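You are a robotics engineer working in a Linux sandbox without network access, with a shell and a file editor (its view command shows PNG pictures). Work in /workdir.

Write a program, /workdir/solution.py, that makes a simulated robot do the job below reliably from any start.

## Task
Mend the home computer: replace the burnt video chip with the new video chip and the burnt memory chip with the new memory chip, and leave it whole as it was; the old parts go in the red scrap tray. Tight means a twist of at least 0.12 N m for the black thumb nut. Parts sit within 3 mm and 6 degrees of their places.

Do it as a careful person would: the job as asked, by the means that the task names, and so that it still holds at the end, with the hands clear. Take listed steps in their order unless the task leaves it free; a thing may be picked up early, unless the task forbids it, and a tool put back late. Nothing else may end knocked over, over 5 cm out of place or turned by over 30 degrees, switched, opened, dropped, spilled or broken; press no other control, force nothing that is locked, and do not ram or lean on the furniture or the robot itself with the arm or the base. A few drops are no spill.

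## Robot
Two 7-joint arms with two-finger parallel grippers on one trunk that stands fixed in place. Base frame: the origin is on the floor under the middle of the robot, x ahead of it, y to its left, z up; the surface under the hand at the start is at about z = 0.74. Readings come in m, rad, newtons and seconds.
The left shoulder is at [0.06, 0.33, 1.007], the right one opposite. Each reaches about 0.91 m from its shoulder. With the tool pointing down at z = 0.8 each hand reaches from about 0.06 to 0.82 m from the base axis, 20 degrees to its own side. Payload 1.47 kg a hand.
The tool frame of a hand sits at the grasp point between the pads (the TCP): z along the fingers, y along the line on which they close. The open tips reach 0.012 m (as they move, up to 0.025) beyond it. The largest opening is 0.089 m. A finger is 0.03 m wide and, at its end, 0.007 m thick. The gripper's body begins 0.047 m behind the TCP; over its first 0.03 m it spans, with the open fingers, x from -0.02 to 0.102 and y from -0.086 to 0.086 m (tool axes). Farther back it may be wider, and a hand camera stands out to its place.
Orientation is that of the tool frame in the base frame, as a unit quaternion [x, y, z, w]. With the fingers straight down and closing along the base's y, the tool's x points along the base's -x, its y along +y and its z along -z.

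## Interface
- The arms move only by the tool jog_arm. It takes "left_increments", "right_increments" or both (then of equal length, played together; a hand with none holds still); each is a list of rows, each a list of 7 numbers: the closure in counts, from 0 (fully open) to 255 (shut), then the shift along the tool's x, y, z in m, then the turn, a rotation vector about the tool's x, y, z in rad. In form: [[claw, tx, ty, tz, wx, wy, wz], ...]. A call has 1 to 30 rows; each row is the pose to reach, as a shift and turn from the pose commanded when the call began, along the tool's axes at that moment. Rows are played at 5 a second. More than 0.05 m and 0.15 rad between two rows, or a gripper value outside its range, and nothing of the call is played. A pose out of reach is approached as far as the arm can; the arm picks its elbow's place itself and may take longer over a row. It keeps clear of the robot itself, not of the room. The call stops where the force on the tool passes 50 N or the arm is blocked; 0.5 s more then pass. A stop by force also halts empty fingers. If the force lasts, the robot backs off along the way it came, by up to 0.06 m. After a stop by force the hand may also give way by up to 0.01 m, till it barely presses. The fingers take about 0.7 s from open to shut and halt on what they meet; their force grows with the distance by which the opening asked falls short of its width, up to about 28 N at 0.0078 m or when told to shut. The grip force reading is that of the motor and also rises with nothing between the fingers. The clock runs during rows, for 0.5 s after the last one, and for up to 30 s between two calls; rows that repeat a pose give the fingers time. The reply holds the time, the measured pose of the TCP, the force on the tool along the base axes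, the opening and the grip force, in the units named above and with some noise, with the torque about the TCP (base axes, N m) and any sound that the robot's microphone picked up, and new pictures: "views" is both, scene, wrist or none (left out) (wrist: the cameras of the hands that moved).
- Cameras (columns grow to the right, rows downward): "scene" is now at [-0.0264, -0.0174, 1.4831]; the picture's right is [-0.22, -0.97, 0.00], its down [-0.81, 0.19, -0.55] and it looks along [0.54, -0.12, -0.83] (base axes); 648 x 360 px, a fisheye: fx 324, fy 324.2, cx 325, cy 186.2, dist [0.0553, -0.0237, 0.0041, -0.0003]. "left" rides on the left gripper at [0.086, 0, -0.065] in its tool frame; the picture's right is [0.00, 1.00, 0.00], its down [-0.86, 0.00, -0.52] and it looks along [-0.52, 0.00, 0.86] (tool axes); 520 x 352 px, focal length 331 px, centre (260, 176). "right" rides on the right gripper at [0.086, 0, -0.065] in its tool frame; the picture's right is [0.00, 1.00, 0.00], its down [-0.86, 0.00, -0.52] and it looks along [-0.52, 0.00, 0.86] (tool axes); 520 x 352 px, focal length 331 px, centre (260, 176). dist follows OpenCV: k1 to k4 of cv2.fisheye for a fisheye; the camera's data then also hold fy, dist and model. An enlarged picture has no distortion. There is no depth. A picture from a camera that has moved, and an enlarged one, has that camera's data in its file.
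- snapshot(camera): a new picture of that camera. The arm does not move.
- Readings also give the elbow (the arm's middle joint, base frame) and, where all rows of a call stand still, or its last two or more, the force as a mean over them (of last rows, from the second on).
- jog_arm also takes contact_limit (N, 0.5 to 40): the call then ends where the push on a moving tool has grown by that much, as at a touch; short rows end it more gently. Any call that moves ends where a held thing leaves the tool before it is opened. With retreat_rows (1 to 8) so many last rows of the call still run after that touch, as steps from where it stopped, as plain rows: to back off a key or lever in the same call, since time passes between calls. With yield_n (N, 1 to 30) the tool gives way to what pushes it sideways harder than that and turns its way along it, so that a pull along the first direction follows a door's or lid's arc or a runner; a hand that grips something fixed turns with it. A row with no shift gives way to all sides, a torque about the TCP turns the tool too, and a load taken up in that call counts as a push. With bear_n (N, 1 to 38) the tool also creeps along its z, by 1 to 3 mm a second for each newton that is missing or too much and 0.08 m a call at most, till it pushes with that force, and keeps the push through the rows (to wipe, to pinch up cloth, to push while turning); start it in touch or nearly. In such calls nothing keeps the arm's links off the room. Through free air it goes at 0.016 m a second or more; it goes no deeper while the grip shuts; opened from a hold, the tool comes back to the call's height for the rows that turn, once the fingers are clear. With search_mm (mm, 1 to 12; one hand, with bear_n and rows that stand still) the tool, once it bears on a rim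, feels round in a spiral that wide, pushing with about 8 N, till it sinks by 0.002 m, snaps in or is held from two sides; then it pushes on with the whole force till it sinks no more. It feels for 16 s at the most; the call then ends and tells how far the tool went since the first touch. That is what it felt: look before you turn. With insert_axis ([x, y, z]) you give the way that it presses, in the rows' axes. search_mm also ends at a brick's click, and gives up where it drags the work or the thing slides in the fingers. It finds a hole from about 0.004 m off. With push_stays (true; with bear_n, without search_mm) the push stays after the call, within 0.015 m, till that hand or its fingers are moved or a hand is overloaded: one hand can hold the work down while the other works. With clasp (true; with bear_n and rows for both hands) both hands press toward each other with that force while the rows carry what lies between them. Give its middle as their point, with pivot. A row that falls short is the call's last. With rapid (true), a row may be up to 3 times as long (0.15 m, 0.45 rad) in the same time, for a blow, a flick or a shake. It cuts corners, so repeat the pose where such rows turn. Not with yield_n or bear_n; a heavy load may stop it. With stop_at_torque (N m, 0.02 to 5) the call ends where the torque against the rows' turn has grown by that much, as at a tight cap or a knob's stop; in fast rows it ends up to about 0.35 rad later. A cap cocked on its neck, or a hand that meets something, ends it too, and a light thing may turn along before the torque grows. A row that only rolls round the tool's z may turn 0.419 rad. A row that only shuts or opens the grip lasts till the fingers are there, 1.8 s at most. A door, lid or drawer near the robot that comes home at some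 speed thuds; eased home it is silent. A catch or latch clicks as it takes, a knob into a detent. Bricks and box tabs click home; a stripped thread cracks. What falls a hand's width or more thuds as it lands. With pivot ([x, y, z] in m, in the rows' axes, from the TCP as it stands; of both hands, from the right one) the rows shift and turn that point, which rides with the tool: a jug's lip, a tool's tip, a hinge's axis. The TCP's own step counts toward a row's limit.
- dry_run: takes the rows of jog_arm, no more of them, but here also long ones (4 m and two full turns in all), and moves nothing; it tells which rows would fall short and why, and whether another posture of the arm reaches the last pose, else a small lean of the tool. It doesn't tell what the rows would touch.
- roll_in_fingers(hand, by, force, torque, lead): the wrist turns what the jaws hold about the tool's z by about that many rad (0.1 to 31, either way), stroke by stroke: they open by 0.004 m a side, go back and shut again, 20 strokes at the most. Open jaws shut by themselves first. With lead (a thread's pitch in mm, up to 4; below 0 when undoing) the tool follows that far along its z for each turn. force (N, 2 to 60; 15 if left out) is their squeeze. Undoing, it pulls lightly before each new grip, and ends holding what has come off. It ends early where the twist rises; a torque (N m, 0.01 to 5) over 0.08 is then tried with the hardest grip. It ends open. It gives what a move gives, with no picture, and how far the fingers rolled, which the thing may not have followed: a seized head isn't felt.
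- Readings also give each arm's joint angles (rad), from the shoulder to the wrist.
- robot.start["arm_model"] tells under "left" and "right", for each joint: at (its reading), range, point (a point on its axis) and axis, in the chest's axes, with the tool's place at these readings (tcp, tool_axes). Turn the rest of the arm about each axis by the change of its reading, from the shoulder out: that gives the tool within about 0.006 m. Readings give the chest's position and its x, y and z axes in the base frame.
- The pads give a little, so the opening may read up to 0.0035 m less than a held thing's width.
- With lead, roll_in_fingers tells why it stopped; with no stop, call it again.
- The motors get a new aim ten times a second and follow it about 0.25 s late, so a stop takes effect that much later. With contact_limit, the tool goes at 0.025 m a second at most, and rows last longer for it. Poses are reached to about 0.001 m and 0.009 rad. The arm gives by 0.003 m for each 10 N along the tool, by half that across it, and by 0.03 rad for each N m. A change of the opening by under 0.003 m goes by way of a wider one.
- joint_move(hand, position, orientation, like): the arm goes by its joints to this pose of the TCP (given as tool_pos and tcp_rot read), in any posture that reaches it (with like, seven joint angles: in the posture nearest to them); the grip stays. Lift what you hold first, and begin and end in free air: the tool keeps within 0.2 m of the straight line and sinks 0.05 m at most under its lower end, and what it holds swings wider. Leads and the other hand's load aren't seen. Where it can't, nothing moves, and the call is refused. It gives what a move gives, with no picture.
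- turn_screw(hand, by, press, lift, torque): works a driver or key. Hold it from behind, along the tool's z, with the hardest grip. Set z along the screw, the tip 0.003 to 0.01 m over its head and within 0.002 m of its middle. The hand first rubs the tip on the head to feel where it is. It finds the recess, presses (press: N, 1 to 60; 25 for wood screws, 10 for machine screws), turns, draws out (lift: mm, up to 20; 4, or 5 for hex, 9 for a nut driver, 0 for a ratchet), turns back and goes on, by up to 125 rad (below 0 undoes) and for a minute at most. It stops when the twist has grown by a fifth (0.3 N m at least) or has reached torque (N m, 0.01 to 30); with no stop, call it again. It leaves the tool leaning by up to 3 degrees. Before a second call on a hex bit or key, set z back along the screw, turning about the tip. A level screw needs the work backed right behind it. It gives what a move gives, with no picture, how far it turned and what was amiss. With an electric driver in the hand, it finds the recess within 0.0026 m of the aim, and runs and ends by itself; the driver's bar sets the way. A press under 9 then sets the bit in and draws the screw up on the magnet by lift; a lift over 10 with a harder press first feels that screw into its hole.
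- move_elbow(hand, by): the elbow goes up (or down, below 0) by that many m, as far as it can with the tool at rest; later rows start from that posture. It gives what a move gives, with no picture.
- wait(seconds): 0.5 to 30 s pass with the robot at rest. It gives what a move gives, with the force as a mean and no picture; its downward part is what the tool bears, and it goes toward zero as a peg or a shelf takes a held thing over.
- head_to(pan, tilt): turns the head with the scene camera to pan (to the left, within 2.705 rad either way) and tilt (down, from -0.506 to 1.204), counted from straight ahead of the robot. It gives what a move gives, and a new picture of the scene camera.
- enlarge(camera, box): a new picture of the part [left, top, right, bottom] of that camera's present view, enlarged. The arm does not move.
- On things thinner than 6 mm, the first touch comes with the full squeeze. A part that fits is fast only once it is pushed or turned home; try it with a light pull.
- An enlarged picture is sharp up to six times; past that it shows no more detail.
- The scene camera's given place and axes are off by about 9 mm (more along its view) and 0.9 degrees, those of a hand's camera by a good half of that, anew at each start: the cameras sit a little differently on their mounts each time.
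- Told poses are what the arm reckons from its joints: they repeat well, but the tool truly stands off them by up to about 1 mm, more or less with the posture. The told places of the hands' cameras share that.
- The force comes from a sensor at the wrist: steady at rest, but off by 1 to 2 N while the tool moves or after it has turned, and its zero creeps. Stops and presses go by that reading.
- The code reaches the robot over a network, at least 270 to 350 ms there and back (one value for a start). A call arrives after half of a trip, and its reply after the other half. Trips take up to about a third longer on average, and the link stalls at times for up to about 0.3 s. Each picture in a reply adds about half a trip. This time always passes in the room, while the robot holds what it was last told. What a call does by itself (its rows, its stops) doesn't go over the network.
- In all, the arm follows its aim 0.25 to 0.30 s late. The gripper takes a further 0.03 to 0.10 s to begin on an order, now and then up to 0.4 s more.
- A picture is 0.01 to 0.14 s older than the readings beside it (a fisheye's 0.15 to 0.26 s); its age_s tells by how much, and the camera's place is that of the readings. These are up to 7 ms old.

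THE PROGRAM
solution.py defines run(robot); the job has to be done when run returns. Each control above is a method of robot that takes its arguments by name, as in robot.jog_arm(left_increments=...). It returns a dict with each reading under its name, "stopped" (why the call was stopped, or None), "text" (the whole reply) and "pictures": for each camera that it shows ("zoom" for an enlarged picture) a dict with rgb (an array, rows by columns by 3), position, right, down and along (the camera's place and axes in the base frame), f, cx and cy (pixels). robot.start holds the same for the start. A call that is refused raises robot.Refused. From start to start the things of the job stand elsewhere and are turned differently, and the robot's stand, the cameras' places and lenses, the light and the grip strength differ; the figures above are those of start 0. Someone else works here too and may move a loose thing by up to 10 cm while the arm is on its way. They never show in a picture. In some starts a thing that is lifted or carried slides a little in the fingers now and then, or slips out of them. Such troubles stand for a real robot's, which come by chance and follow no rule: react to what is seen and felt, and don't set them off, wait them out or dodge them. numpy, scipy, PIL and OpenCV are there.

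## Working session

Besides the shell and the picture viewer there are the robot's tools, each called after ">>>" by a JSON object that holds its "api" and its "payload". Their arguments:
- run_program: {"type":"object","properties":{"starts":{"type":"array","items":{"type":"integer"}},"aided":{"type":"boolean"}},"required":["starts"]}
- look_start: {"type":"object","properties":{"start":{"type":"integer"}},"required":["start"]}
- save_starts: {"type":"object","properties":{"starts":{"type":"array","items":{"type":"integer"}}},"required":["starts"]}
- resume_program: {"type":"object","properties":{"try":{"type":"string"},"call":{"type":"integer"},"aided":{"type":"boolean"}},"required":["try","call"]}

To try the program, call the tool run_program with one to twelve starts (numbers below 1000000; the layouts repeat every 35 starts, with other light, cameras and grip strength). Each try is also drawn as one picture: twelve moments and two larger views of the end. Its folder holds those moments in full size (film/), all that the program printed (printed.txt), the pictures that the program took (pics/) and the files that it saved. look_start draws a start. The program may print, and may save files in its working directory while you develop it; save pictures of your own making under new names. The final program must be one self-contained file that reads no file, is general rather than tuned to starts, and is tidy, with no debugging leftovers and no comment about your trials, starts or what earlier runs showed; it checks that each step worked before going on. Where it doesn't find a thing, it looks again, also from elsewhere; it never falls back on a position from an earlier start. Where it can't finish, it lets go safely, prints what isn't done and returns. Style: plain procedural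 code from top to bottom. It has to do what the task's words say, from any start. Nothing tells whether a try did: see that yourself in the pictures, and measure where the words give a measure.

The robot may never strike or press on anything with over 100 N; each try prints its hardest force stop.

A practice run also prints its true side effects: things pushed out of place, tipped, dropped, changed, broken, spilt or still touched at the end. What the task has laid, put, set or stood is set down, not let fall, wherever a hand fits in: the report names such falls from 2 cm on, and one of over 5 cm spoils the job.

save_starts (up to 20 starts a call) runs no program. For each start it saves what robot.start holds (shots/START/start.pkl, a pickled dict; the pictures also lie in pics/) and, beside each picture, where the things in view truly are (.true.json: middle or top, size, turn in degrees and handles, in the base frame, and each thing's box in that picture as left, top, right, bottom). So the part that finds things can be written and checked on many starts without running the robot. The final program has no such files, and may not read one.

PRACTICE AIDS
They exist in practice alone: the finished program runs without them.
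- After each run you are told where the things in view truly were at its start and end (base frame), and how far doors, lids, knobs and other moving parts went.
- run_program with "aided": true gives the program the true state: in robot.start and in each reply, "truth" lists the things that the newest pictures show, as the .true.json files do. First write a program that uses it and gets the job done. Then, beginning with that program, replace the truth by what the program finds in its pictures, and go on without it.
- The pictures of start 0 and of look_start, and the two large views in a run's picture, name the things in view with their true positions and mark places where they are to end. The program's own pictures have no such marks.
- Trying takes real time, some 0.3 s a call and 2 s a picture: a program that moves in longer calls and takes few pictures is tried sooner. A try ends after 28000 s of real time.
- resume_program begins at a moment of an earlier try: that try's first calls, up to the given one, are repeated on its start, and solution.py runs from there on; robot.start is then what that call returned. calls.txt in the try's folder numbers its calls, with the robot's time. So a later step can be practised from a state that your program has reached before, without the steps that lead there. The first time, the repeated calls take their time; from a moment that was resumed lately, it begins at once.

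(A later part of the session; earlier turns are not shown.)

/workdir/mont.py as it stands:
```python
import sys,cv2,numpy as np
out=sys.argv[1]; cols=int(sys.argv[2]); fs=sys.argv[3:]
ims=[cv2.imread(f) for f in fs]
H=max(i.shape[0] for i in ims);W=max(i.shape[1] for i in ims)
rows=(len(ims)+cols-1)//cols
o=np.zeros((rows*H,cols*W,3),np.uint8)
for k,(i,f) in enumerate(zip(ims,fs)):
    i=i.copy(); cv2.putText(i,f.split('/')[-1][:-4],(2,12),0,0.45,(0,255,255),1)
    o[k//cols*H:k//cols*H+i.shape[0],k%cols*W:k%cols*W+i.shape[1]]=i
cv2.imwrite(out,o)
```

```bash
cd /workdir; d=$(ls -d runs/* | tail -1); echo $d; grep -E "rolled|real" $d/printed.txt | sed 's/F \[.*q \[[^]]*\]//'; python3 mont.py tmp/a.png 3 $(ls $d/pics/*.png | grep -v 000_ )
```

```text
runs/005_start3
   t 72.5 [0.6135, 0.0803, 0.8156] yaw -50.1  None fingers rolled: -17.977 | strokes: 6
   t 145.5 [0.6129, 0.0806, 0.8193] yaw -20.4  None fingers rolled: -16.232 | strokes: 6
   t 175.9 [0.6134, 0.0805, 0.8257] yaw -20.6  it has come off its thread and is still held fingers rolled: -6.283 | strokes: 3 | stopped: it has come off its thread and is still held
real 196.7703275680542
   t 192.1 [0.5663, 0.0024, 0.8586] yaw -0.2  the jaws are shut, and hold nothing fingers rolled: 0.0 | strokes: 0 | stopped: the jaws are shut, and hold nothing
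real 216.40581607818604
   t 209.1 [0.5024, -0.0131, 0.8577] yaw -0.6  the jaws are shut, and hold nothing fingers rolled: 0.0 | strokes: 0 | stopped: the jaws are shut, and hold nothing
real 234.1362328529358
real 249.68624663352966
```

View /workdir/tmp/a.png

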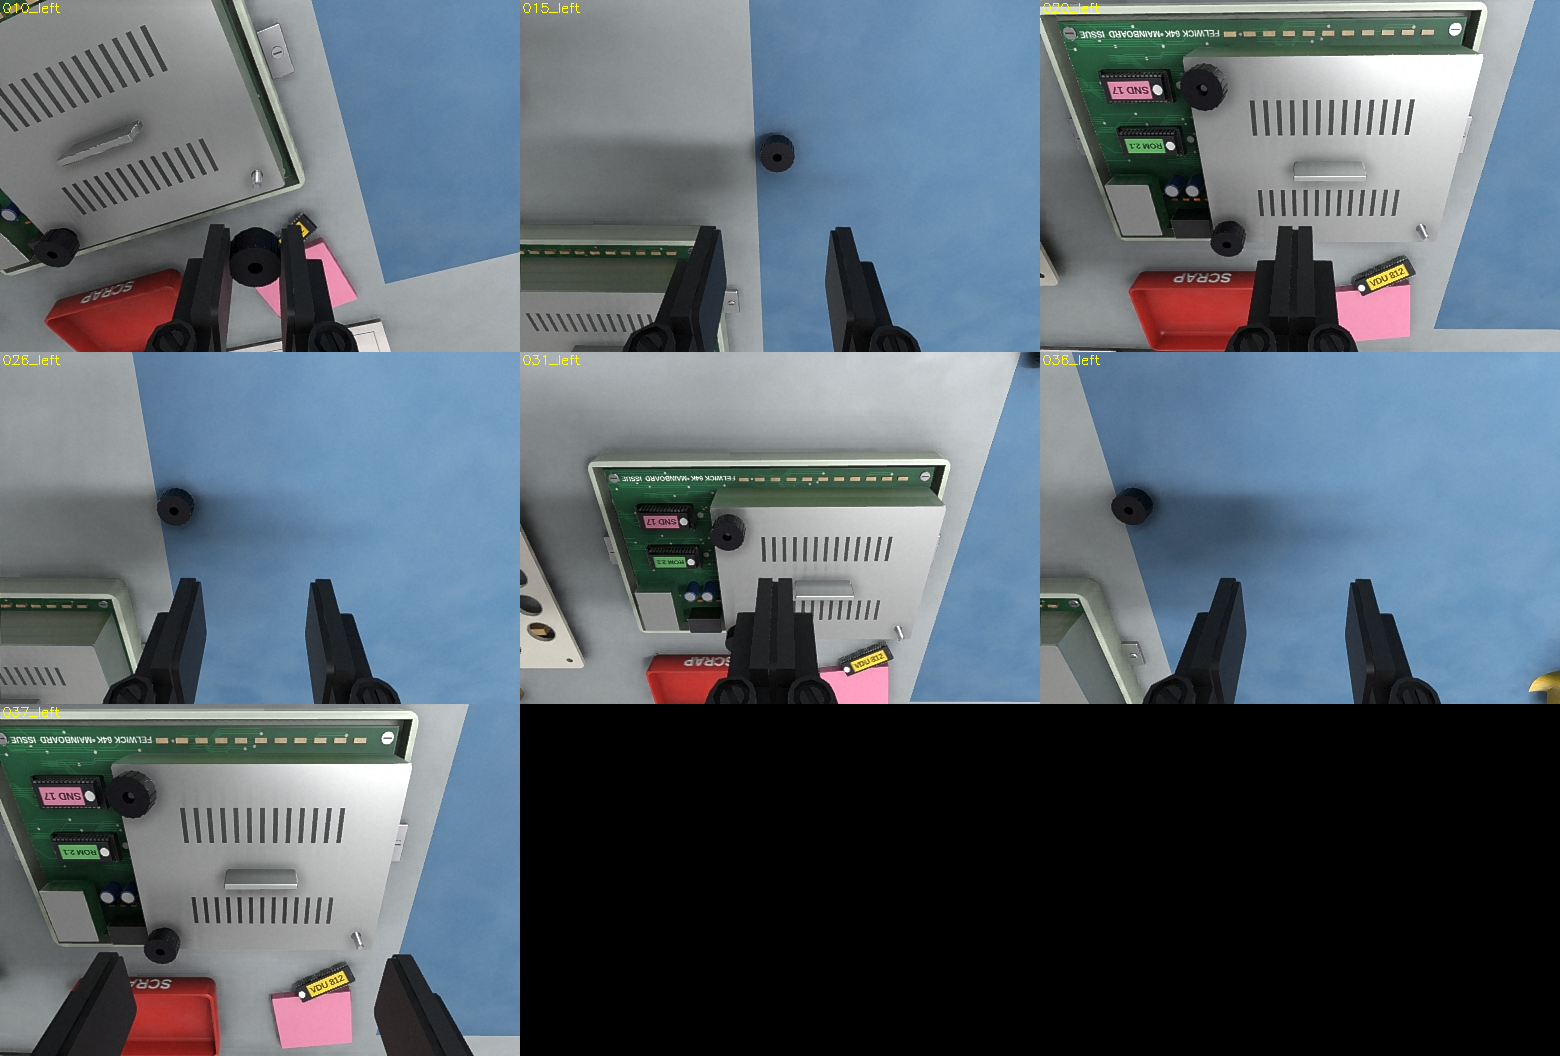

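```bash
cd /workdir; cat > lib0.py <<'E'
import numpy as np, cv2, pickle, time
from scipy.spatial.transform import Rotation as Rot
S={'claw':{'left':0,'right':0},'n':0}
SH={'left':np.array([0.06,0.33,1.007]),'right':np.array([0.06,-0.33,1.007])}
SG={'left':1,'right':-1}
D=np.diag([-1.,1,-1])
def note(r):
    if 'left_tool_pos' in r: S['last']=r
    return r
def pose(h):
    r=S['last']
    return np.array(r[h+'_tool_pos']),Rot.from_quat(r[h+'_tcp_rot']).as_matrix()
def rv(v): return Rot.from_rotvec(v).as_matrix()
def down(yaw=0.0,lean=(0,0,0)):
    return rv(lean)@rv([0,0,yaw])@D
def split(R):
    z=-R[:,2]; ax=np.cross([0,0,1.],z); s=np.linalg.norm(ax)
    lean=ax/max(s,1e-9)*np.arctan2(s,z[2]); Y=rv(-lean)@R@D
    return np.arctan2(Y[1,0],Y[0,0]),lean
def wrap(a): return (a+np.pi)%(2*np.pi)-np.pi
def az(h,p): return np.arctan2(p[1]-SH[h][1],p[0]-SH[h][0])
def j7(h): return S['last'][h+'_joint angles'][6]
def cl(w): return int(np.clip(round(255*(1-w/0.0889)),0,255))
def jog(robot,h,rows,**kw):
    S['claw'][h]=rows[-1][0]
    return note(robot.jog_arm(**{h+'_increments':[[float(x) for x in r] for r in rows]},**kw))
def goto(robot,h,p,R,claw=None,step=0.045,say=True,**kw):
    p=np.array(p,float)
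    if claw is None: claw=S['claw'][h]
    while True:
        p0,R0=pose(h); y0,l0=split(R0); y1,l1=split(R)
        dy=wrap(y1-y0); j=j7(h)+SG[h]*(dy-(az(h,p)-az(h,p0)))
        if abs(j)>np.pi: dy-=SG[h]*np.sign(j)*2*np.pi
        n=int(max(1,np.ceil(np.linalg.norm(p-p0)/step),np.ceil(np.linalg.norm(l1-l0)/0.1)))
        spare=np.sqrt(0.145**2-(np.linalg.norm(l1-l0)/n)**2)*n
        if abs(dy)>spare:
            roll=dy-np.sign(dy)*spare*0.8
            m=int(np.ceil(abs(roll)/0.41))
            jog(robot,h,[[claw,0,0,0,0,0,-roll*(i+1)/m] for i in range(m)])
            p0,R0=pose(h); ya,l0=split(R0); dy=dy-roll-wrap(ya-y0-roll); y0=ya
            n=max(n,int(np.ceil(np.hypot(dy,np.linalg.norm(l1-l0))/0.14)))
        rows=[]
        for i in range(1,n+1):
            s=i/n
            rows.append([claw,*(R0.T@(p-p0)*s),*Rot.from_matrix(R0.T@down(y0+dy*s,l0+(l1-l0)*s)).as_rotvec()])
        r=jog(robot,h,rows[:20],**kw)
        if n<=20 or r['stopped']: break
    p1,R1=pose(h)
    if say: print(h[0],'goto',np.round(p,4),'err',np.round((p1-p)*1000,1),round(np.degrees(Rot.from_matrix(R1.T@R).magnitude()),2),'F',r[h+'_force'],'op',r[h+'_opening'],r[h+'_gripper_force'],'j7',j7(h),extra(r)[:150])
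    return r
def truth(r,name):
    return [t for t in r['truth'] if t['name']==name]
def extra(r):
    skip=('left_','right_','chest','head','t:','left joints','right joints')
    return ' | '.join(l for l in r['text'].split('\n') if not l.startswith(skip))
def st(r,h):
    print('  t',r['t'],r[h+'_tool_pos'],'F',r[h+'_force'],'Mz',r[h+'_moment'][2],'op',r[h+'_opening'],r[h+'_gripper_force'],'j7',r[h+'_joint angles'][6],extra(r)[:250])
    return r
def grip(robot,h,c,**kw):
    return st(jog(robot,h,[[c,0,0,0,0,0,0]],**kw),h)
def shot(robot,h,name,box=None):
    r=robot.snapshot(camera=h) if box is None else robot.enlarge(camera=h,box=box)
    pic=r['pictures'][h if box is None else 'zoom']
    pickle.dump(dict(pic=pic,pose=pose(h) if h!='scene' else None,truth=r.get('truth'),hand=h,opening=S['last'].get(h+'_opening'),q=S['last'].get(h+'_joint angles')),open(f"d{S['n']:03}_{name}.pkl",'wb')); S['n']+=1
    return r
E
cat lib0.py > solution.py; cat >> solution.py <<'E'
def unscrew(robot,h,p):
    for k in range(12):
        p0,R0=pose(h)
        back=SG[h]*j7(h)+2.65
        m=int(np.ceil(abs(back)/0.415))
        d=R0.T@(p+[0,0,k*0.00085]-p0)
        o=cl(0.029)
        rows=[[o,0,0,0,0,0,0],[o,*d,0,0,0]]+[[o,*d,0,0,back*(i+1)/m] for i in range(m)]
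        rows+=[[255,*d,0,0,back]]+[[255,*d,0,0,back-5.3*(i+1)/13] for i in range(13)]
        rows+=[[255,*(d-[0,0,0.003]),0,0,back-5.3]]
        r=st(jog(robot,h,rows),h)
        if r[h+'_force'][2]>-2: break
def run(robot):
    r=note(robot.start)
    T0=time.time()
    c=np.array(truth(r,'tin shield')[0]['centre']); c[2]=0
    h='left'
    goto(robot,'right',[0.35,-0.45,1.0],down(-0.9))
    for k,(dx,dy) in enumerate([(0.048,0.062),(0.048,-0.062),(-0.048,-0.062)]):
        p=c+[dx,dy,0.811]
        R=down(0)
        goto(robot,h,p+[0,0,0.05],R,claw=140)
        goto(robot,h,p,R,contact_limit=5)
        unscrew(robot,h,p)
        print('real',time.time()-T0)
        p1,R1=pose(h)
        r=goto(robot,h,p1+[0,0,0.04],R1,step=0.01)
        R=down(-1.57)
        q=np.array([0.40,0.25+0.05*k,0.768])
        goto(robot,h,q+[0,0,0.09],R)
        goto(robot,h,q+[0,0,0.015],R)
        goto(robot,h,q-[0,0,0.005],R,contact_limit=3)
        grip(robot,h,140)
        r=goto(robot,h,q+[0,0,0.09],R)
    R=down(np.pi/2)
    goto(robot,h,c+[0,0,0.86],R,claw=140)
    shot(robot,h,'shield')
    goto(robot,h,c+[0,0,0.811],R,contact_limit=5)
    grip(robot,h,255)
    shot(robot,h,'shield')
    goto(robot,h,c+[0,0,0.875],R,contact_limit=10)
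    shot(robot,h,'shield')
    q=c+[0,0.22,0.799]
    goto(robot,h,q+[0,0,0.075],R)
    goto(robot,h,q+[0,0,0.015],R)
    goto(robot,h,q-[0,0,0.005],R,contact_limit=3)
    grip(robot,h,140)
    goto(robot,h,q+[0,0,0.075],R)
    shot(robot,h,'shield')
    for yaw in (0,np.pi/2,np.pi,-np.pi/2):
        goto(robot,h,c+[0,0,0.85],down(yaw),claw=0)
        r=shot(robot,h,'inside')
    for t in r['truth']: print(t)
    print('real',time.time()-T0)
    print('.'*2400)
E
```

```text
(no output)
```

>>> {"api": "run_program", "payload": {"starts": [3,8,34], "aided": true}}

```text
start 3: the program crashed; ended at 160 s after 39 calls; force stops 0; side effects: none; picture: runs/006_start3/film.png
truly, at the start (base frame, m): tin shield middle [0.565, 0.018, 0.777], turned -90.0 degrees; new video chip middle [0.696, 0.074, 0.748], turned 123.0 degrees; new memory chip middle [0.385, -0.014, 0.745], turned 155.0 degrees; sound chip middle [0.527, -0.096, 0.758], turned -90.0 degrees; system chip middle [0.563, -0.096, 0.758], turned -90.0 degrees; black thumb nut middle [0.613, 0.08, 0.791], turned -90.0 degrees; black thumb nut middle [0.613, -0.044, 0.791], turned -90.0 degrees; black thumb nut middle [0.517, -0.044, 0.791], turned -90.0 degrees; scrap top [0.74, -0.085, 0.744], turned -90.0 degrees; control panel middle [0.59, -0.285, 0.753], turned 0.0 degrees; panel rest middle [0.59, -0.285, 0.746], turned 0.0 degrees; arcade stick case middle [0.565, -0.53, 0.771], turned -90.0 degrees; lever unit middle [0.725, -0.405, 0.781], turned -90.0 degrees; chip pad middle [0.75, 0.069, 0.744], turned -81.0 degrees; dust washer middle [0.76, -0.325, 0.751], turned 90.0 degrees
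truly, at the end (base frame, m): tin shield middle [0.565, 0.018, 0.777], turned -90.0 degrees; new video chip middle [0.696, 0.074, 0.748], turned 123.0 degrees; new memory chip middle [0.385, -0.014, 0.745], turned 155.0 degrees; sound chip middle [0.527, -0.096, 0.758], turned -90.0 degrees; system chip middle [0.563, -0.096, 0.758], turned -90.0 degrees; black thumb nut middle [0.613, 0.08, 0.796], turned -132.0 degrees; black thumb nut middle [0.613, -0.044, 0.796], turned -145.0 degrees; black thumb nut middle [0.517, -0.044, 0.791], turned -90.0 degrees; red scrap tray middle [0.74, -0.085, 0.751], turned -90.0 degrees; chip pad middle [0.75, 0.069, 0.744], turned -81.0 degrees; control panel middle [0.59, -0.285, 0.753], turned 0.0 degrees; panel rest middle [0.59, -0.285, 0.746], turned 0.0 degrees; arcade stick case middle [0.565, -0.53, 0.771], turned -90.0 degrees; home computer leaflet middle [0.912, -0.09, 0.873], turned -92.0 degrees; dust washer middle [0.76, -0.325, 0.751], turned 90.0 degrees; lever unit middle [0.725, -0.405, 0.781], turned -90.0 degrees
2.649 
  t 126.8 [0.6128, -0.0433, 0.8176] F [2.4, 2.6, -3.3] Mz 0.0 op 0.0187 27.7 j7 2.646 
  t 135.1 [0.612, -0.0428, 0.8175] F [-2.4, 6.5, -2.8] Mz 0.02 op 0.0196 27.8 j7 2.656 
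  t 143.4 [0.6119, -0.0424, 0.8191] F [-9.0, 9.9, -1.1] Mz 0.01 op 0.0184 28.3 j7 2.649 
real 210.76821970939636
l goto [ 0.6119 -0.0424  0.8591] err [ 1.2 -8.7  1. ] 1.99 F [0.5, -0.3, -0.5] op 0.0 22.8 j7 2.655 stopped in row 5 (left hand): the held thing left the tool; the commanded pose is now the measured one
l goto [0.4   0.3   0.858] err [-1.3 -0.1  0.7] 0.28 F [0.2, -1.2, 0.0] op 0.0 22.7 j7 0.745 
l goto [0.4   0.3   0.783] err [ 0.6  0.5 -0.3] 0.38 F [0.0, -1.4, -0.2] op 0.0 22.9 j7 0.726 
l goto [0.4   0.3   0.763] err [-0.9 -0.1  1.6] 0.44 F [0.4, 0.1, 0.6] op 0.0 22.8 j7 0.712 stopped in row 1 (left hand): the force on the tool changed by as much as was asked; the commanded pose now lies on the row's line, as far along as th
  t 153.1 [0.3992, 0.2998, 0.7645] F [0.2, 0.1, 0.0] Mz 0.0 op 0.04 0.1 j7 0.714 
l goto [0.4   0.3   0.858] err [ 0.  -0.3  0.3] 0.38 F [0.2, 0.0, -0.1] op 0.04 0.1 j7 0.754 
l goto [ 0.517 -0.044  0.861] err [-6.6 13.6  0.1] 2.88 F [-0.1, 1.9, 0.1] op 0.04 0.1 j7 3.063 left hand out of reach, approached as far as the arm can: row 9 (row 9: joint 7 at its end (1 is at the shoulder); short by 0.015 m and 0.052 rad)
l goto [ 0.517 -0.044  0.811] err [-6.8 13.9 48.4] 2.89 F [-0.1, -0.1, -0.1] op 0.04 0.0 j7 3.06 left hand out of reach, approached as far as the arm can: row 1 (row 1: joint 7 at its end (1 is at the shoulder); short by 0.024 m and 0.017 rad)
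Traceback (most recent call last):
  File "solution.py", line 89, in run
    unscrew(robot,h,p)
    ~~~~~~~^^^^^^^^^^^
  File "solution.py", line 76, in unscrew
    r=st(jog(robot,h,rows),h)
         ~~~^^^^^^^^^^^^^^
  File "solution.py", line 26, in jog
    return note(robot.jog_arm(**{h+'_increments':[[float(x) for x in r] for r in rows]},**kw))
                ~~~~~~~~~~~~~^^^^^^^^^^^^^^^^^^^^^^^^^^^^^^^^^^^^^^^^^^^^^^^^^^^^^^^^^^^^^^^^
Refused: the rows must be a list of 1 to 30 entries

start 8: the program ran to its end; ended at 173 s after 64 calls; force stops 1, the hardest at 50 N; side effects: none; picture: runs/006_start8/film.png
truly, at the start (base frame, m): tin shield middle [0.565, 0.118, 0.777], turned -90.0 degrees; new video chip middle [0.788, 0.218, 0.745], turned -140.0 degrees; new memory chip middle [0.697, 0.108, 0.748], turned -164.0 degrees; sound chip middle [0.527, 0.004, 0.758], turned -90.0 degrees; system chip middle [0.563, 0.004, 0.758], turned -90.0 degrees; black thumb nut middle [0.613, 0.18, 0.791], turned -90.0 degrees; black thumb nut middle [0.613, 0.056, 0.791], turned -90.0 degrees; black thumb nut middle [0.517, 0.056, 0.791], turned -90.0 degrees; scrap top [0.74, 0.015, 0.744], turned -90.0 degrees; control panel middle [0.59, -0.185, 0.753], turned 0.0 degrees; panel rest middle [0.59, -0.185, 0.746], turned 0.0 degrees
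truly, at the end (base frame, m): tin shield middle [0.566, 0.119, 0.777], turned -90.0 degrees; new memory chip middle [0.697, 0.108, 0.748], turned -164.0 degrees; sound chip middle [0.527, 0.004, 0.758], turned -90.0 degrees; system chip middle [0.563, 0.004, 0.758], turned -90.0 degrees; black thumb nut middle [0.613, 0.18, 0.793], turned 97.0 degrees; black thumb nut middle [0.613, 0.056, 0.793], turned 171.0 degrees; black thumb nut middle [0.517, 0.056, 0.795], turned -76.0 degrees; scrap top [0.74, 0.015, 0.744], turned -90.0 degrees; chip pad middle [0.74, 0.155, 0.744], turned -90.0 degrees; red scrap tray middle [0.74, 0.015, 0.751], turned -90.0 degrees; control panel middle [0.59, -0.185, 0.753], turned 0.0 degrees; panel rest middle [0.59, -0.185, 0.746], turned 0.0 degrees; arcade stick case middle [0.565, -0.43, 0.771], turned -90.0 degrees; home computer leaflet middle [0.933, 0.007, 0.873], turned -90.0 degrees; dust washer middle [0.76, -0.225, 0.751], turned 90.0 degrees
0.038, 0.038, 0.002], 'yaw': 90.0, 'tilt': 0, 'foot_top_z': [0.75, 0.752]}
real 239.44150304794312
..............................................................................................................................................................................................................................................................................................................................................................................................................................................................................................................................................................................................................................................................................................................................................................................................................................................................................................................................................................................................................................................................................................................................................................................................................................................................................................................................................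..................................................................................................................................................................................................................................................................................................................................................................................................................................................................................................................................................................................................................................................................................................................................................................................................................................................................................................................................................................................................................................................................................................................................................

start 34: the program crashed; ended at 87 s after 22 calls; force stops 0; side effects: none; picture: runs/006_start34/film.png
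truly, at the start (base frame, m): tin shield middle [0.565, 0.068, 0.777], turned -90.0 degrees; new video chip middle [0.811, 0.08, 0.745], turned 68.0 degrees; new memory chip middle [0.667, 0.169, 0.745], turned 72.0 degrees; sound chip middle [0.527, -0.046, 0.758], turned -90.0 degrees; system chip middle [0.563, -0.046, 0.758], turned -90.0 degrees; black thumb nut middle [0.613, 0.13, 0.791], turned -90.0 degrees; black thumb nut middle [0.613, 0.006, 0.791], turned -90.0 degrees; black thumb nut middle [0.517, 0.006, 0.791], turned -90.0 degrees; scrap top [0.722, -0.041, 0.744], turned 75.0 degrees; control panel middle [0.59, -0.235, 0.753], turned 0.0 degrees; panel rest middle [0.59, -0.235, 0.746], turned 0.0 degrees; arcade stick case middle [0.565, -0.48, 0.771], turned -90.0 degrees; lever unit middle [0.725, -0.355, 0.781], turned -90.0 degrees; dust washer middle [0.76, -0.275, 0.751], turned 90.0 degrees; washer stand middle [0.76, -0.275, 0.747], turned 90.0 degrees; red scrap tray middle [0.722, -0.041, 0.751], turned 75.0 degrees
truly, at the end (base frame, m): tin shield middle [0.565, 0.068, 0.777], turned -90.0 degrees; new video chip middle [0.811, 0.08, 0.745], turned 68.0 degrees; new memory chip middle [0.667, 0.169, 0.745], turned 72.0 degrees; sound chip middle [0.527, -0.046, 0.758], turned -90.0 degrees; system chip middle [0.563, -0.046, 0.758], turned -90.0 degrees; black thumb nut middle [0.4, 0.251, 0.748], turned 83.0 degrees; black thumb nut middle [0.613, 0.006, 0.791], turned -90.0 degrees; black thumb nut middle [0.517, 0.006, 0.791], turned -90.0 degrees; scrap top [0.722, -0.041, 0.744], turned 75.0 degrees; red scrap tray middle [0.722, -0.041, 0.751], turned 75.0 degrees; chip pad middle [0.74, 0.105, 0.744], turned -90.0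 degrees; control panel middle [0.59, -0.235, 0.753], turned 0.0 degrees; panel rest middle [0.59, -0.235, 0.746], turned 0.0 degrees; arcade stick case middle [0.565, -0.48, 0.771], turned -90.0 degrees; home computer leaflet middle [0.939, -0.045, 0.873], turned -90.0 degrees; dust washer middle [0.76, -0.275, 0.751], turned 90.0 degrees
 op 0.02 28.1 j7 2.649 
  t 45.6 [0.6124, 0.1302, 0.817] F [0.8, -2.5, -4.6] Mz 0.01 op 0.0188 27.8 j7 2.655 
  t 53.9 [0.6132, 0.1299, 0.8185] F [1.6, -2.1, -3.8] Mz -0.01 op 0.0192 28.2 j7 2.648 
  t 62.4 [0.6135, 0.1299, 0.8193] F [1.1, -2.3, -4.5] Mz 0.02 op 0.02 27.8 j7 2.655 
  t 70.7 [0.6128, 0.1303, 0.8217] F [1.9, -1.9, -0.2] Mz 0.01 op 0.0196 27.5 j7 2.651 
real 101.4440016746521
l goto [0.6128 0.1303 0.8617] err [0.3 1.  0.3] 0.41 F [0.0, 0.0, -0.3] op 0.0196 27.9 j7 2.67 
l goto [0.4   0.25  0.858] err [-0.2  0.8 -0.9] 0.17 F [-0.4, -0.9, 0.2] op 0.0196 27.7 j7 1.117 
l goto [0.4   0.25  0.783] err [-0.3 -0.7  0.9] 0.17 F [-0.4, -0.7, 0.2] op 0.0196 27.4 j7 1.042 
l goto [0.4   0.25  0.763] err [-0.1 -0.1  8.1] 0.12 F [-0.3, 0.0, 0.9] op 0.0196 27.9 j7 1.021 stopped in row 1 (left hand): the force on the tool changed by as much as was asked; the commanded pose now lies on the row's line, as far along as th
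  t 80.1 [0.3999, 0.2499, 0.771] F [0.0, -0.1, 0.0] Mz 0.0 op 0.0396 0.1 j7 1.021 
l goto [0.4   0.25  0.858] err [0.4 0.6 0.2] 0.42 F [0.0, 0.0, -0.3] op 0.0396 0.0 j7 1.126 
l goto [0.613 0.006 0.861] err [-6.   6.  -2.9] 1.52 F [0.6, 0.7, -0.8] op 0.0396 0.1 j7 3.061 left hand out of reach, approached as far as the arm can: row 8 (row 8: joint 7 at its end (1 is at the shoulder); short by 0.008 m and 0.017 rad)
l goto [0.613 0.006 0.811] err [-5.7  3.7 42.1] 1.52 F [0.1, -0.1, -0.3] op 0.0396 0.0 j7 3.065 left hand out of reach, approached as far as the arm can: row 1 (row 1: joint 7 at its end (1 is at the shoulder); short by 0.018 m and 0.017 rad)
Traceback (most recent call last):
  File "solution.py", line 89, in run
    unscrew(robot,h,p)
    ~~~~~~~^^^^^^^^^^^
  File "solution.py", line 76, in unscrew
    r=st(jog(robot,h,rows),h)
         ~~~^^^^^^^^^^^^^^
  File "solution.py", line 26, in jog
    return note(robot.jog_arm(**{h+'_increments':[[float(x) for x in r] for r in rows]},**kw))
                ~~~~~~~~~~~~~^^^^^^^^^^^^^^^^^^^^^^^^^^^^^^^^^^^^^^^^^^^^^^^^^^^^^^^^^^^^^^^^
Refused: the rows must be a list of 1 to 30 entries
```

```bash
cd /workdir; d=$(ls -d runs/*start3 | tail -1); echo $d; grep -v '^\.\.\.' $d/printed.txt | cut -c1-220; grep real runs/00[678]*/printed.txt; python3 mont.py tmp/a.png 3 $(ls $d/pics/*.png | grep -v 000_ )
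```

```text
runs/006_start3
r goto [ 0.35 -0.45  1.  ] err [-0.1  0.  -0.7] 0.46 F [0.0, -0.2, 0.1] op 0.0888 0.0 j7 -1.869 
l goto [0.613 0.08  0.861] err [0.3 0.2 0.5] 0.28 F [-0.2, 0.0, 0.0] op 0.0404 0.0 j7 -2.979 
l goto [0.613 0.08  0.811] err [-0.6 -0.3  0.1] 0.38 F [0.3, 0.0, -0.2] op 0.0404 0.0 j7 -2.991 
  t 14.6 [0.6134, 0.0804, 0.8123] F [2.8, -0.3, -4.9] Mz 0.05 op 0.0187 27.7 j7 2.327 
  t 22.5 [0.6126, 0.0806, 0.815] F [1.8, 2.4, -2.5] Mz 0.0 op 0.0199 27.9 j7 2.649 
  t 30.6 [0.6137, 0.0802, 0.8153] F [2.8, 1.9, -3.8] Mz 0.0 op 0.0184 28.4 j7 2.648 
  t 38.7 [0.6125, 0.0807, 0.8167] F [-1.2, 4.5, -3.0] Mz 0.01 op 0.0192 27.8 j7 2.655 
  t 47.2 [0.612, 0.0808, 0.8167] F [-1.7, 5.4, -4.2] Mz 0.0 op 0.0199 28.2 j7 2.651 
  t 55.6 [0.6121, 0.0806, 0.8181] F [-5.3, 5.3, -2.1] Mz 0.01 op 0.0184 28.3 j7 2.651 
  t 63.9 [0.6128, 0.0806, 0.8195] F [-6.9, 5.2, 0.3] Mz -0.01 op 0.0187 28.1 j7 2.642 
real 90.07821297645569
l goto [0.6128 0.0806 0.8595] err [ 4.  -5.  -1.1] 1.31 F [0.3, -0.2, 0.1] op 0.0 22.3 j7 2.662 stopped in row 5 (left hand): the held thing left the tool; the commanded pose is now the measured one
l goto [0.4   0.25  0.858] err [ 0.7 -0.5 -0.7] 0.12 F [0.2, -1.7, -0.4] op 0.0 22.5 j7 1.051 
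l goto [0.4   0.25  0.783] err [ 0.1  0.2 -0.3] 0.24 F [0.4, -2.0, -0.2] op 0.0 22.6 j7 0.974 
l goto [0.4   0.25  0.763] err [0.1 0.2 1.4] 0.12 F [0.0, -0.1, 0.2] op 0.0 22.7 j7 0.948 stopped in row 1 (left hand): the force on the tool changed by as much as was asked; the commanded pose now lies on the row's line
  t 75.0 [0.4, 0.2502, 0.7644] F [-0.1, 0.0, 0.0] Mz 0.01 op 0.04 0.1 j7 0.948 
l goto [0.4   0.25  0.858] err [ 0.   0.1 -0.4] 0.55 F [-0.3, -0.1, -0.1] op 0.04 0.1 j7 1.077 
l goto [ 0.613 -0.044  0.861] err [-19.2  24.6   0.7] 5.05 F [-0.1, 1.4, 0.0] op 0.04 0.0 j7 3.058 left hand out of reach, approached as far as the arm can: row 9 (row 9: joint 7 at its end (1 is at the shoulder); short 
l goto [ 0.613 -0.044  0.811] err [-0.1  0.4 -0.6] 0.16 F [0.3, 0.4, 0.3] op 0.04 0.0 j7 -3.049 
  t 94.7 [0.6133, -0.0435, 0.8122] F [-0.7, 2.3, -3.3] Mz 0.03 op 0.0184 27.7 j7 2.658 
  t 102.9 [0.6129, -0.0433, 0.8147] F [-1.4, 4.3, -2.1] Mz 0.0 op 0.0196 27.8 j7 2.655 
  t 111.0 [0.6124, -0.0432, 0.8154] F [-3.0, 5.2, -3.0] Mz 0.02 op 0.0199 27.4 j7 2.649 
  t 119.1 [0.6143, -0.0442, 0.8171] F [-0.6, 2.9, -2.4] Mz 0.01 op 0.0184 27.7 j7 2.649 
  t 126.8 [0.6128, -0.0433, 0.8176] F [2.4, 2.6, -3.3] Mz 0.0 op 0.0187 27.7 j7 2.646 
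  t 135.1 [0.612, -0.0428, 0.8175] F [-2.4, 6.5, -2.8] Mz 0.02 op 0.0196 27.8 j7 2.656 
  t 143.4 [0.6119, -0.0424, 0.8191] F [-9.0, 9.9, -1.1] Mz 0.01 op 0.0184 28.3 j7 2.649 
real 210.76821970939636
l goto [ 0.6119 -0.0424  0.8591] err [ 1.2 -8.7  1. ] 1.99 F [0.5, -0.3, -0.5] op 0.0 22.8 j7 2.655 stopped in row 5 (left hand): the held thing left the tool; the commanded pose is now the measured one
l goto [0.4   0.3   0.858] err [-1.3 -0.1  0.7] 0.28 F [0.2, -1.2, 0.0] op 0.0 22.7 j7 0.745 
l goto [0.4   0.3   0.783] err [ 0.6  0.5 -0.3] 0.38 F [0.0, -1.4, -0.2] op 0.0 22.9 j7 0.726 
l goto [0.4   0.3   0.763] err [-0.9 -0.1  1.6] 0.44 F [0.4, 0.1, 0.6] op 0.0 22.8 j7 0.712 stopped in row 1 (left hand): the force on the tool changed by as much as was asked; the commanded pose now lies on the row's li
  t 153.1 [0.3992, 0.2998, 0.7645] F [0.2, 0.1, 0.0] Mz 0.0 op 0.04 0.1 j7 0.714 
l goto [0.4   0.3   0.858] err [ 0.  -0.3  0.3] 0.38 F [0.2, 0.0, -0.1] op 0.04 0.1 j7 0.754 
l goto [ 0.517 -0.044  0.861] err [-6.6 13.6  0.1] 2.88 F [-0.1, 1.9, 0.1] op 0.04 0.1 j7 3.063 left hand out of reach, approached as far as the arm can: row 9 (row 9: joint 7 at its end (1 is at the shoulder); short by 
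l goto [ 0.517 -0.044  0.811] err [-6.8 13.9 48.4] 2.89 F [-0.1, -0.1, -0.1] op 0.04 0.0 j7 3.06 left hand out of reach, approached as far as the arm can: row 1 (row 1: joint 7 at its end (1 is at the shoulder); short by
Traceback (most recent call last):
  File "solution.py", line 89, in run
    unscrew(robot,h,p)
    ~~~~~~~^^^^^^^^^^^
  File "solution.py", line 76, in unscrew
    r=st(jog(robot,h,rows),h)
         ~~~^^^^^^^^^^^^^^
  File "solution.py", line 26, in jog
    return note(robot.jog_arm(**{h+'_increments':[[float(x) for x in r] for r in rows]},**kw))
                ~~~~~~~~~~~~~^^^^^^^^^^^^^^^^^^^^^^^^^^^^^^^^^^^^^^^^^^^^^^^^^^^^^^^^^^^^^^^^
Refused: the rows must be a list of 1 to 30 entries
runs/006_start3/printed.txt:real 90.07821297645569
runs/006_start3/printed.txt:real 210.76821970939636
runs/006_start34/printed.txt:real 101.4440016746521
runs/006_start8/printed.txt:real 40.74213099479675
runs/006_start8/printed.txt:real 86.98426556587219
runs/006_start8/printed.txt:real 184.9960265159607
runs/006_start8/printed.txt:real 239.44150304794312Traceback (most recent call last):
  File "/workdir/mont.py", line 4, in <module>
    H=max(i.shape[0] for i in ims);W=max(i.shape[1] for i in ims)
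ValueError: max() iterable argument is empty
```

View /workdir/tmp/a.png

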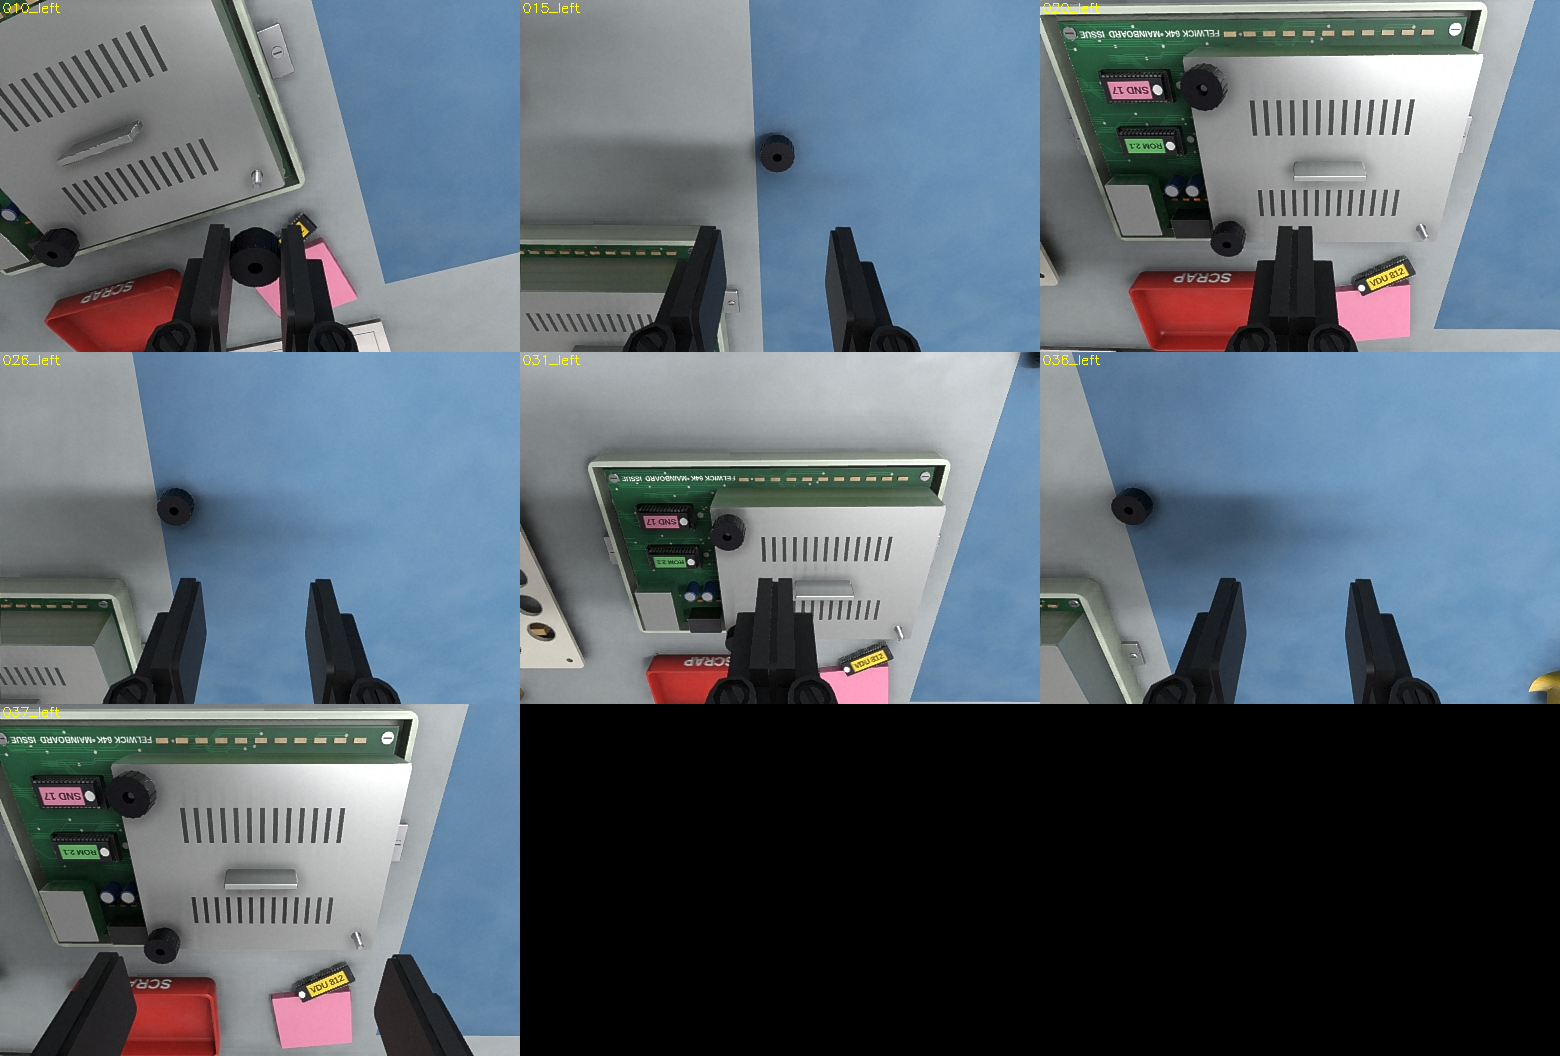

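```bash
cd /workdir; cat > lib0.py <<'E'
import numpy as np, cv2, pickle, time, builtins
from scipy.spatial.transform import Rotation as Rot
def print(*a):
    with open('log.txt','a') as f: builtins.print(*a,file=f)
S={'claw':{'left':0,'right':0},'n':0,'aim':{}}
SH={'left':np.array([0.06,0.33,1.007]),'right':np.array([0.06,-0.33,1.007])}
SG={'left':1,'right':-1}
D=np.diag([-1.,1,-1])
def note(r):
    if 'left_tool_pos' in r: S['last']=r
    if not S['aim']:
        for h in SH: S['aim'][h]=pose(h); S['claw'][h]=255 if r[h+'_gripper_force']>5 else cl(r[h+'_opening'])
    return r
def pose(h):
    r=S['last']
    return np.array(r[h+'_tool_pos']),Rot.from_quat(r[h+'_tcp_rot']).as_matrix()
def aim(h): return S['aim'][h]
def rv(v): return Rot.from_rotvec(v).as_matrix()
def down(yaw=0.0,lean=(0,0,0)):
    return rv(lean)@rv([0,0,yaw])@D
def split(R):
    z=-R[:,2]; ax=np.cross([0,0,1.],z); s=np.linalg.norm(ax)
    lean=ax/max(s,1e-9)*np.arctan2(s,z[2]); Y=rv(-lean)@R@D
    return np.arctan2(Y[1,0],Y[0,0]),lean
def wrap(a): return (a+np.pi)%(2*np.pi)-np.pi
def az(h,p): return np.arctan2(p[1]-SH[h][1],p[0]-SH[h][0])
def j7(h): return S['last'][h+'_joint angles'][6]
def cl(w): return int(np.clip(round(255*(1-w/0.0889)),0,255))
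def jog(robot,h,rows,**kw):
    S['claw'][h]=rows[-1][0]
    r=note(robot.jog_arm(**{h+'_increments':[[float(x) for x in r] for r in rows]},**kw))
    p,R=aim(h); d=R@np.array(rows[-1][1:4])
    if r['stopped'] and "row's line" in r['text'] and np.linalg.norm(d)>0 and np.linalg.norm(rows[-1][4:])<0.02:
        d/=np.linalg.norm(d); S['aim'][h]=(p+d*(d@(pose(h)[0]-p)),R)
    elif r['stopped'] or 'out of reach' in r['text'] or 'bear_n' in kw or 'yield_n' in kw: S['aim'][h]=pose(h)
    else: S['aim'][h]=(p+d,Rot.from_matrix(R@rv(rows[-1][4:])).as_matrix())
    return r
def goto(robot,h,p,R=None,claw=None,step=0.045,say=True,**kw):
    p=np.array(p,float)
    if R is None: R=aim(h)[1]
    if claw is None: claw=S['claw'][h]
    while True:
        p0,R0=aim(h); y0,l0=split(R0); y1,l1=split(R)
        dy=wrap(y1-y0); j=j7(h)+SG[h]*(dy-(az(h,p)-az(h,p0)))
        if abs(j)>np.pi: dy-=SG[h]*np.sign(j)*2*np.pi
        n=int(max(1,np.ceil(np.linalg.norm(p-p0)/step),np.ceil(np.linalg.norm(l1-l0)/0.1)))
        spare=np.sqrt(0.145**2-(np.linalg.norm(l1-l0)/n)**2)*n
        if abs(dy)>spare:
            roll=dy-np.sign(dy)*spare*0.8
            m=int(np.ceil(abs(roll)/0.41))
            jog(robot,h,[[claw,0,0,0,0,0,-roll*(i+1)/m] for i in range(m)])
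            p0,R0=aim(h); ya,l0=split(R0); dy=dy-roll-wrap(ya-y0-roll); y0=ya
            n=max(n,int(np.ceil(np.hypot(dy,np.linalg.norm(l1-l0))/0.14)))
        rows=[]
        for i in range(1,n+1):
            s=i/n
            rows.append([claw,*(R0.T@(p-p0)*s),*Rot.from_matrix(R0.T@down(y0+dy*s,l0+(l1-l0)*s)).as_rotvec()])
        r=jog(robot,h,rows[:20],**kw)
        if n<=20 or r['stopped']: break
    p1,R1=pose(h)
    if say: print(r['t'],h[0],'goto',np.round(p,4),'err',np.round((p1-p)*1000,1),round(np.degrees(Rot.from_matrix(R1.T@R).magnitude()),2),'F',r[h+'_force'],'op',r[h+'_opening'],r[h+'_gripper_force'],'j7',j7(h),extra(r)[:90])
    return r
def truth(r,name):
    return [t for t in r['truth'] if t['name']==name]
def extra(r):
    skip=('left_','right_','chest','head','t:','left joints','right joints')
    return ' | '.join(l for l in r['text'].split('\n') if not l.startswith(skip)).replace('the force on the tool changed by as much as was asked','TOUCH').replace("; the commanded pose now lies on the row's line, as far along as the tool got",'')
def st(r,h):
    print(r['t'],'  at',r[h+'_tool_pos'],'F',r[h+'_force'],'Mz',r[h+'_moment'][2],'op',r[h+'_opening'],r[h+'_gripper_force'],'j7',r[h+'_joint angles'][6],extra(r)[:350])
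    return r
def grip(robot,h,c,**kw):
    return st(jog(robot,h,[[c,0,0,0,0,0,0]],**kw),h)
def shot(robot,h,name,box=None):
    r=robot.snapshot(camera=h) if box is None else robot.enlarge(camera=h,box=box)
    pic=r['pictures'][h if box is None else 'zoom']
    pickle.dump(dict(pic=pic,pose=pose(h) if h!='scene' else None,truth=r.get('truth'),hand=h,opening=S['last'].get(h+'_opening'),q=S['last'].get(h+'_joint angles')),open(f"d{S['n']:03}_{name}.pkl",'wb')); S['n']+=1
    return r
E
cat lib0.py > solution.py; cat >> solution.py <<'E'
def unscrew(robot,h,p):
    for k in range(12):
        p0,R0=aim(h)
        back=min(SG[h]*j7(h)+2.8,5.8)
        m=int(np.ceil(abs(back)/0.415))
        d=R0.T@(p+[0,0,k*0.0007]-p0)
        o=cl(0.029)
        rows=[[o,0,0,0,0,0,0]]+[[o,*(d*(i+1)/m),0,0,back*(i+1)/m] for i in range(m)]
        rows+=[[255,*d,0,0,back]]+[[255,*(d-[0,0,0.0007*(i+1)/14]),0,0,back-5.6*(i+1)/14] for i in range(14)]
        r=st(jog(robot,h,rows),h)
        if k>=6:
            r=goto(robot,h,aim(h)[0]+[0,0,0.012],contact_limit=4)
            if not r['stopped']: break
def run(robot):
    r=note(robot.start)
    T0=time.time()
    c=np.array(truth(r,'tin shield')[0]['centre']); c[2]=0
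    h='left'
    goto(robot,'right',[0.35,-0.45,1.0],down(-0.9))
    for yaw in (np.pi/4,np.pi/2,np.pi,-np.pi/2):
        goto(robot,h,c+[0,0,0.86],down(yaw),claw=0)
        r=shot(robot,h,'closed')
    p=c+[0,0,0.85]; q=p.copy()
    for i in range(5):
        goto(robot,h,q); e=pose(h)[0]-p; print('servo',e*1000); q=q-e
    for k,(dx,dy) in enumerate([(0.048,0.062),(0.048,-0.062),(-0.048,-0.062)]):
        p=c+[dx,dy,0.811]
        R=down(0.8)
        goto(robot,h,p+[0,0,0.05],R,claw=140)
        goto(robot,h,p+[0,0,0.02],R,claw=140)
        shot(robot,h,'nut')
        goto(robot,h,p,R,contact_limit=5)
        unscrew(robot,h,p)
        print('real',time.time()-T0)
        r=goto(robot,h,aim(h)[0]+[0,0,0.03])
        shot(robot,h,'nutheld')
        R=down(-1.57)
        q=np.array([0.40,0.25+0.05*k,0.768])
        goto(robot,h,q+[0,0,0.09],R)
        goto(robot,h,q+[0,0,0.015],R)
        goto(robot,h,q-[0,0,0.005],R,contact_limit=3)
        grip(robot,h,140)
        r=goto(robot,h,q+[0,0,0.09],R)
    R=down(np.pi/2)
    goto(robot,h,c+[0,0,0.86],R,claw=140)
    shot(robot,h,'shield')
    goto(robot,h,c+[0,0,0.811],R,contact_limit=5)
    grip(robot,h,255)
    shot(robot,h,'shield')
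    goto(robot,h,c+[0,0,0.875],R,contact_limit=10)
    shot(robot,h,'shield')
    q=c+[0,0.22,0.799]
    goto(robot,h,q+[0,0,0.075],R)
    goto(robot,h,q+[0,0,0.015],R)
    goto(robot,h,q-[0,0,0.005],R,contact_limit=3)
    grip(robot,h,140)
    goto(robot,h,q+[0,0,0.075],R)
    shot(robot,h,'shield')
    for yaw in (np.pi/4,np.pi/2,np.pi,-np.pi/2):
        goto(robot,h,c+[0,0,0.85],down(yaw),claw=0)
        r=shot(robot,h,'inside')
    for t in r['truth']: print(t)
    print('real',time.time()-T0)
E
```

```text
(no output)
```

>>> {"api": "run_program", "payload": {"starts": [3,8], "aided": true}}

```text
start 3: the program ran to its end; ended at 281 s after 105 calls; force stops 0; side effects: none; picture: runs/007_start3/film.png
truly, at the start (base frame, m): tin shield middle [0.565, 0.018, 0.777], turned -90.0 degrees; new video chip middle [0.696, 0.074, 0.748], turned 123.0 degrees; new memory chip middle [0.385, -0.014, 0.745], turned 155.0 degrees; sound chip middle [0.527, -0.096, 0.758], turned -90.0 degrees; system chip middle [0.563, -0.096, 0.758], turned -90.0 degrees; black thumb nut middle [0.613, 0.08, 0.791], turned -90.0 degrees; black thumb nut middle [0.613, -0.044, 0.791], turned -90.0 degrees; black thumb nut middle [0.517, -0.044, 0.791], turned -90.0 degrees; scrap top [0.74, -0.085, 0.744], turned -90.0 degrees; control panel middle [0.59, -0.285, 0.753], turned 0.0 degrees; panel rest middle [0.59, -0.285, 0.746], turned 0.0 degrees; arcade stick case middle [0.565, -0.53, 0.771], turned -90.0 degrees; lever unit middle [0.725, -0.405, 0.781], turned -90.0 degrees; chip pad middle [0.75, 0.069, 0.744], turned -81.0 degrees; dust washer middle [0.76, -0.325, 0.751], turned 90.0 degrees
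truly, at the end (base frame, m): tin shield middle [0.566, 0.239, 0.764], turned -90.0 degrees; new video chip middle [0.696, 0.074, 0.748], turned 123.0 degrees; processor chip middle [0.566, 0.022, 0.758], turned -90.0 degrees; new memory chip middle [0.385, -0.014, 0.745], turned 155.0 degrees; sound chip middle [0.527, -0.096, 0.758], turned -90.0 degrees; system chip middle [0.563, -0.096, 0.758], turned -90.0 degrees; heat sink middle [0.601, 0.022, 0.767], turned -90.0 degrees; clock board middle [0.53, 0.024, 0.769], turned -90.0 degrees; black thumb nut middle [0.4, 0.251, 0.748], turned -111.0 degrees; black thumb nut middle [0.4, 0.3, 0.748], turned -66.0 degrees; burnt video chip middle [0.601, 0.022, 0.758], turned -90.0 degrees; scrap top [0.74, -0.085, 0.744], turned -90.0 degrees; chip pad middle [0.75, 0.069, 0.744], turned -81.0 degrees; red scrap tray middle [0.74, -0.085, 0.751], turned -90.0 degrees; control panel middle [0.59, -0.285, 0.753], turned 0.0 degrees; panel rest middle [0.59, -0.285, 0.746], turned 0.0 degrees

start 8: the program ran to its end; ended at 281 s after 103 calls; force stops 0; side effects: none; picture: runs/007_start8/film.png
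truly, at the start (base frame, m): tin shield middle [0.565, 0.118, 0.777], turned -90.0 degrees; new video chip middle [0.788, 0.218, 0.745], turned -140.0 degrees; new memory chip middle [0.697, 0.108, 0.748], turned -164.0 degrees; sound chip middle [0.527, 0.004, 0.758], turned -90.0 degrees; system chip middle [0.563, 0.004, 0.758], turned -90.0 degrees; black thumb nut middle [0.613, 0.18, 0.791], turned -90.0 degrees; black thumb nut middle [0.613, 0.056, 0.791], turned -90.0 degrees; black thumb nut middle [0.517, 0.056, 0.791], turned -90.0 degrees; scrap top [0.74, 0.015, 0.744], turned -90.0 degrees; control panel middle [0.59, -0.185, 0.753], turned 0.0 degrees; panel rest middle [0.59, -0.185, 0.746], turned 0.0 degrees
truly, at the end (base frame, m): tin shield middle [0.566, 0.338, 0.764], turned -90.0 degrees; processor chip middle [0.566, 0.122, 0.758], turned -90.0 degrees; new memory chip middle [0.697, 0.108, 0.748], turned -164.0 degrees; sound chip middle [0.527, 0.004, 0.758], turned -90.0 degrees; system chip middle [0.563, 0.004, 0.758], turned -90.0 degrees; heat sink middle [0.601, 0.122, 0.767], turned -90.0 degrees; clock board middle [0.53, 0.124, 0.769], turned -90.0 degrees; burnt video chip middle [0.601, 0.122, 0.758], turned -90.0 degrees; scrap top [0.74, 0.015, 0.744], turned -90.0 degrees; chip pad middle [0.74, 0.155, 0.744], turned -90.0 degrees; red scrap tray middle [0.74, 0.015, 0.751], turned -90.0 degrees; control panel middle [0.59, -0.185, 0.753], turned 0.0 degrees; panel rest middle [0.59, -0.185, 0.746], turned 0.0 degrees; arcade stick case middle [0.565, -0.43, 0.771], turned -90.0 degrees; home computer leaflet middle [0.933, 0.007, 0.873], turned -90.0 degrees; dust washer middle [0.76, -0.225, 0.751], turned 90.0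 degrees
```

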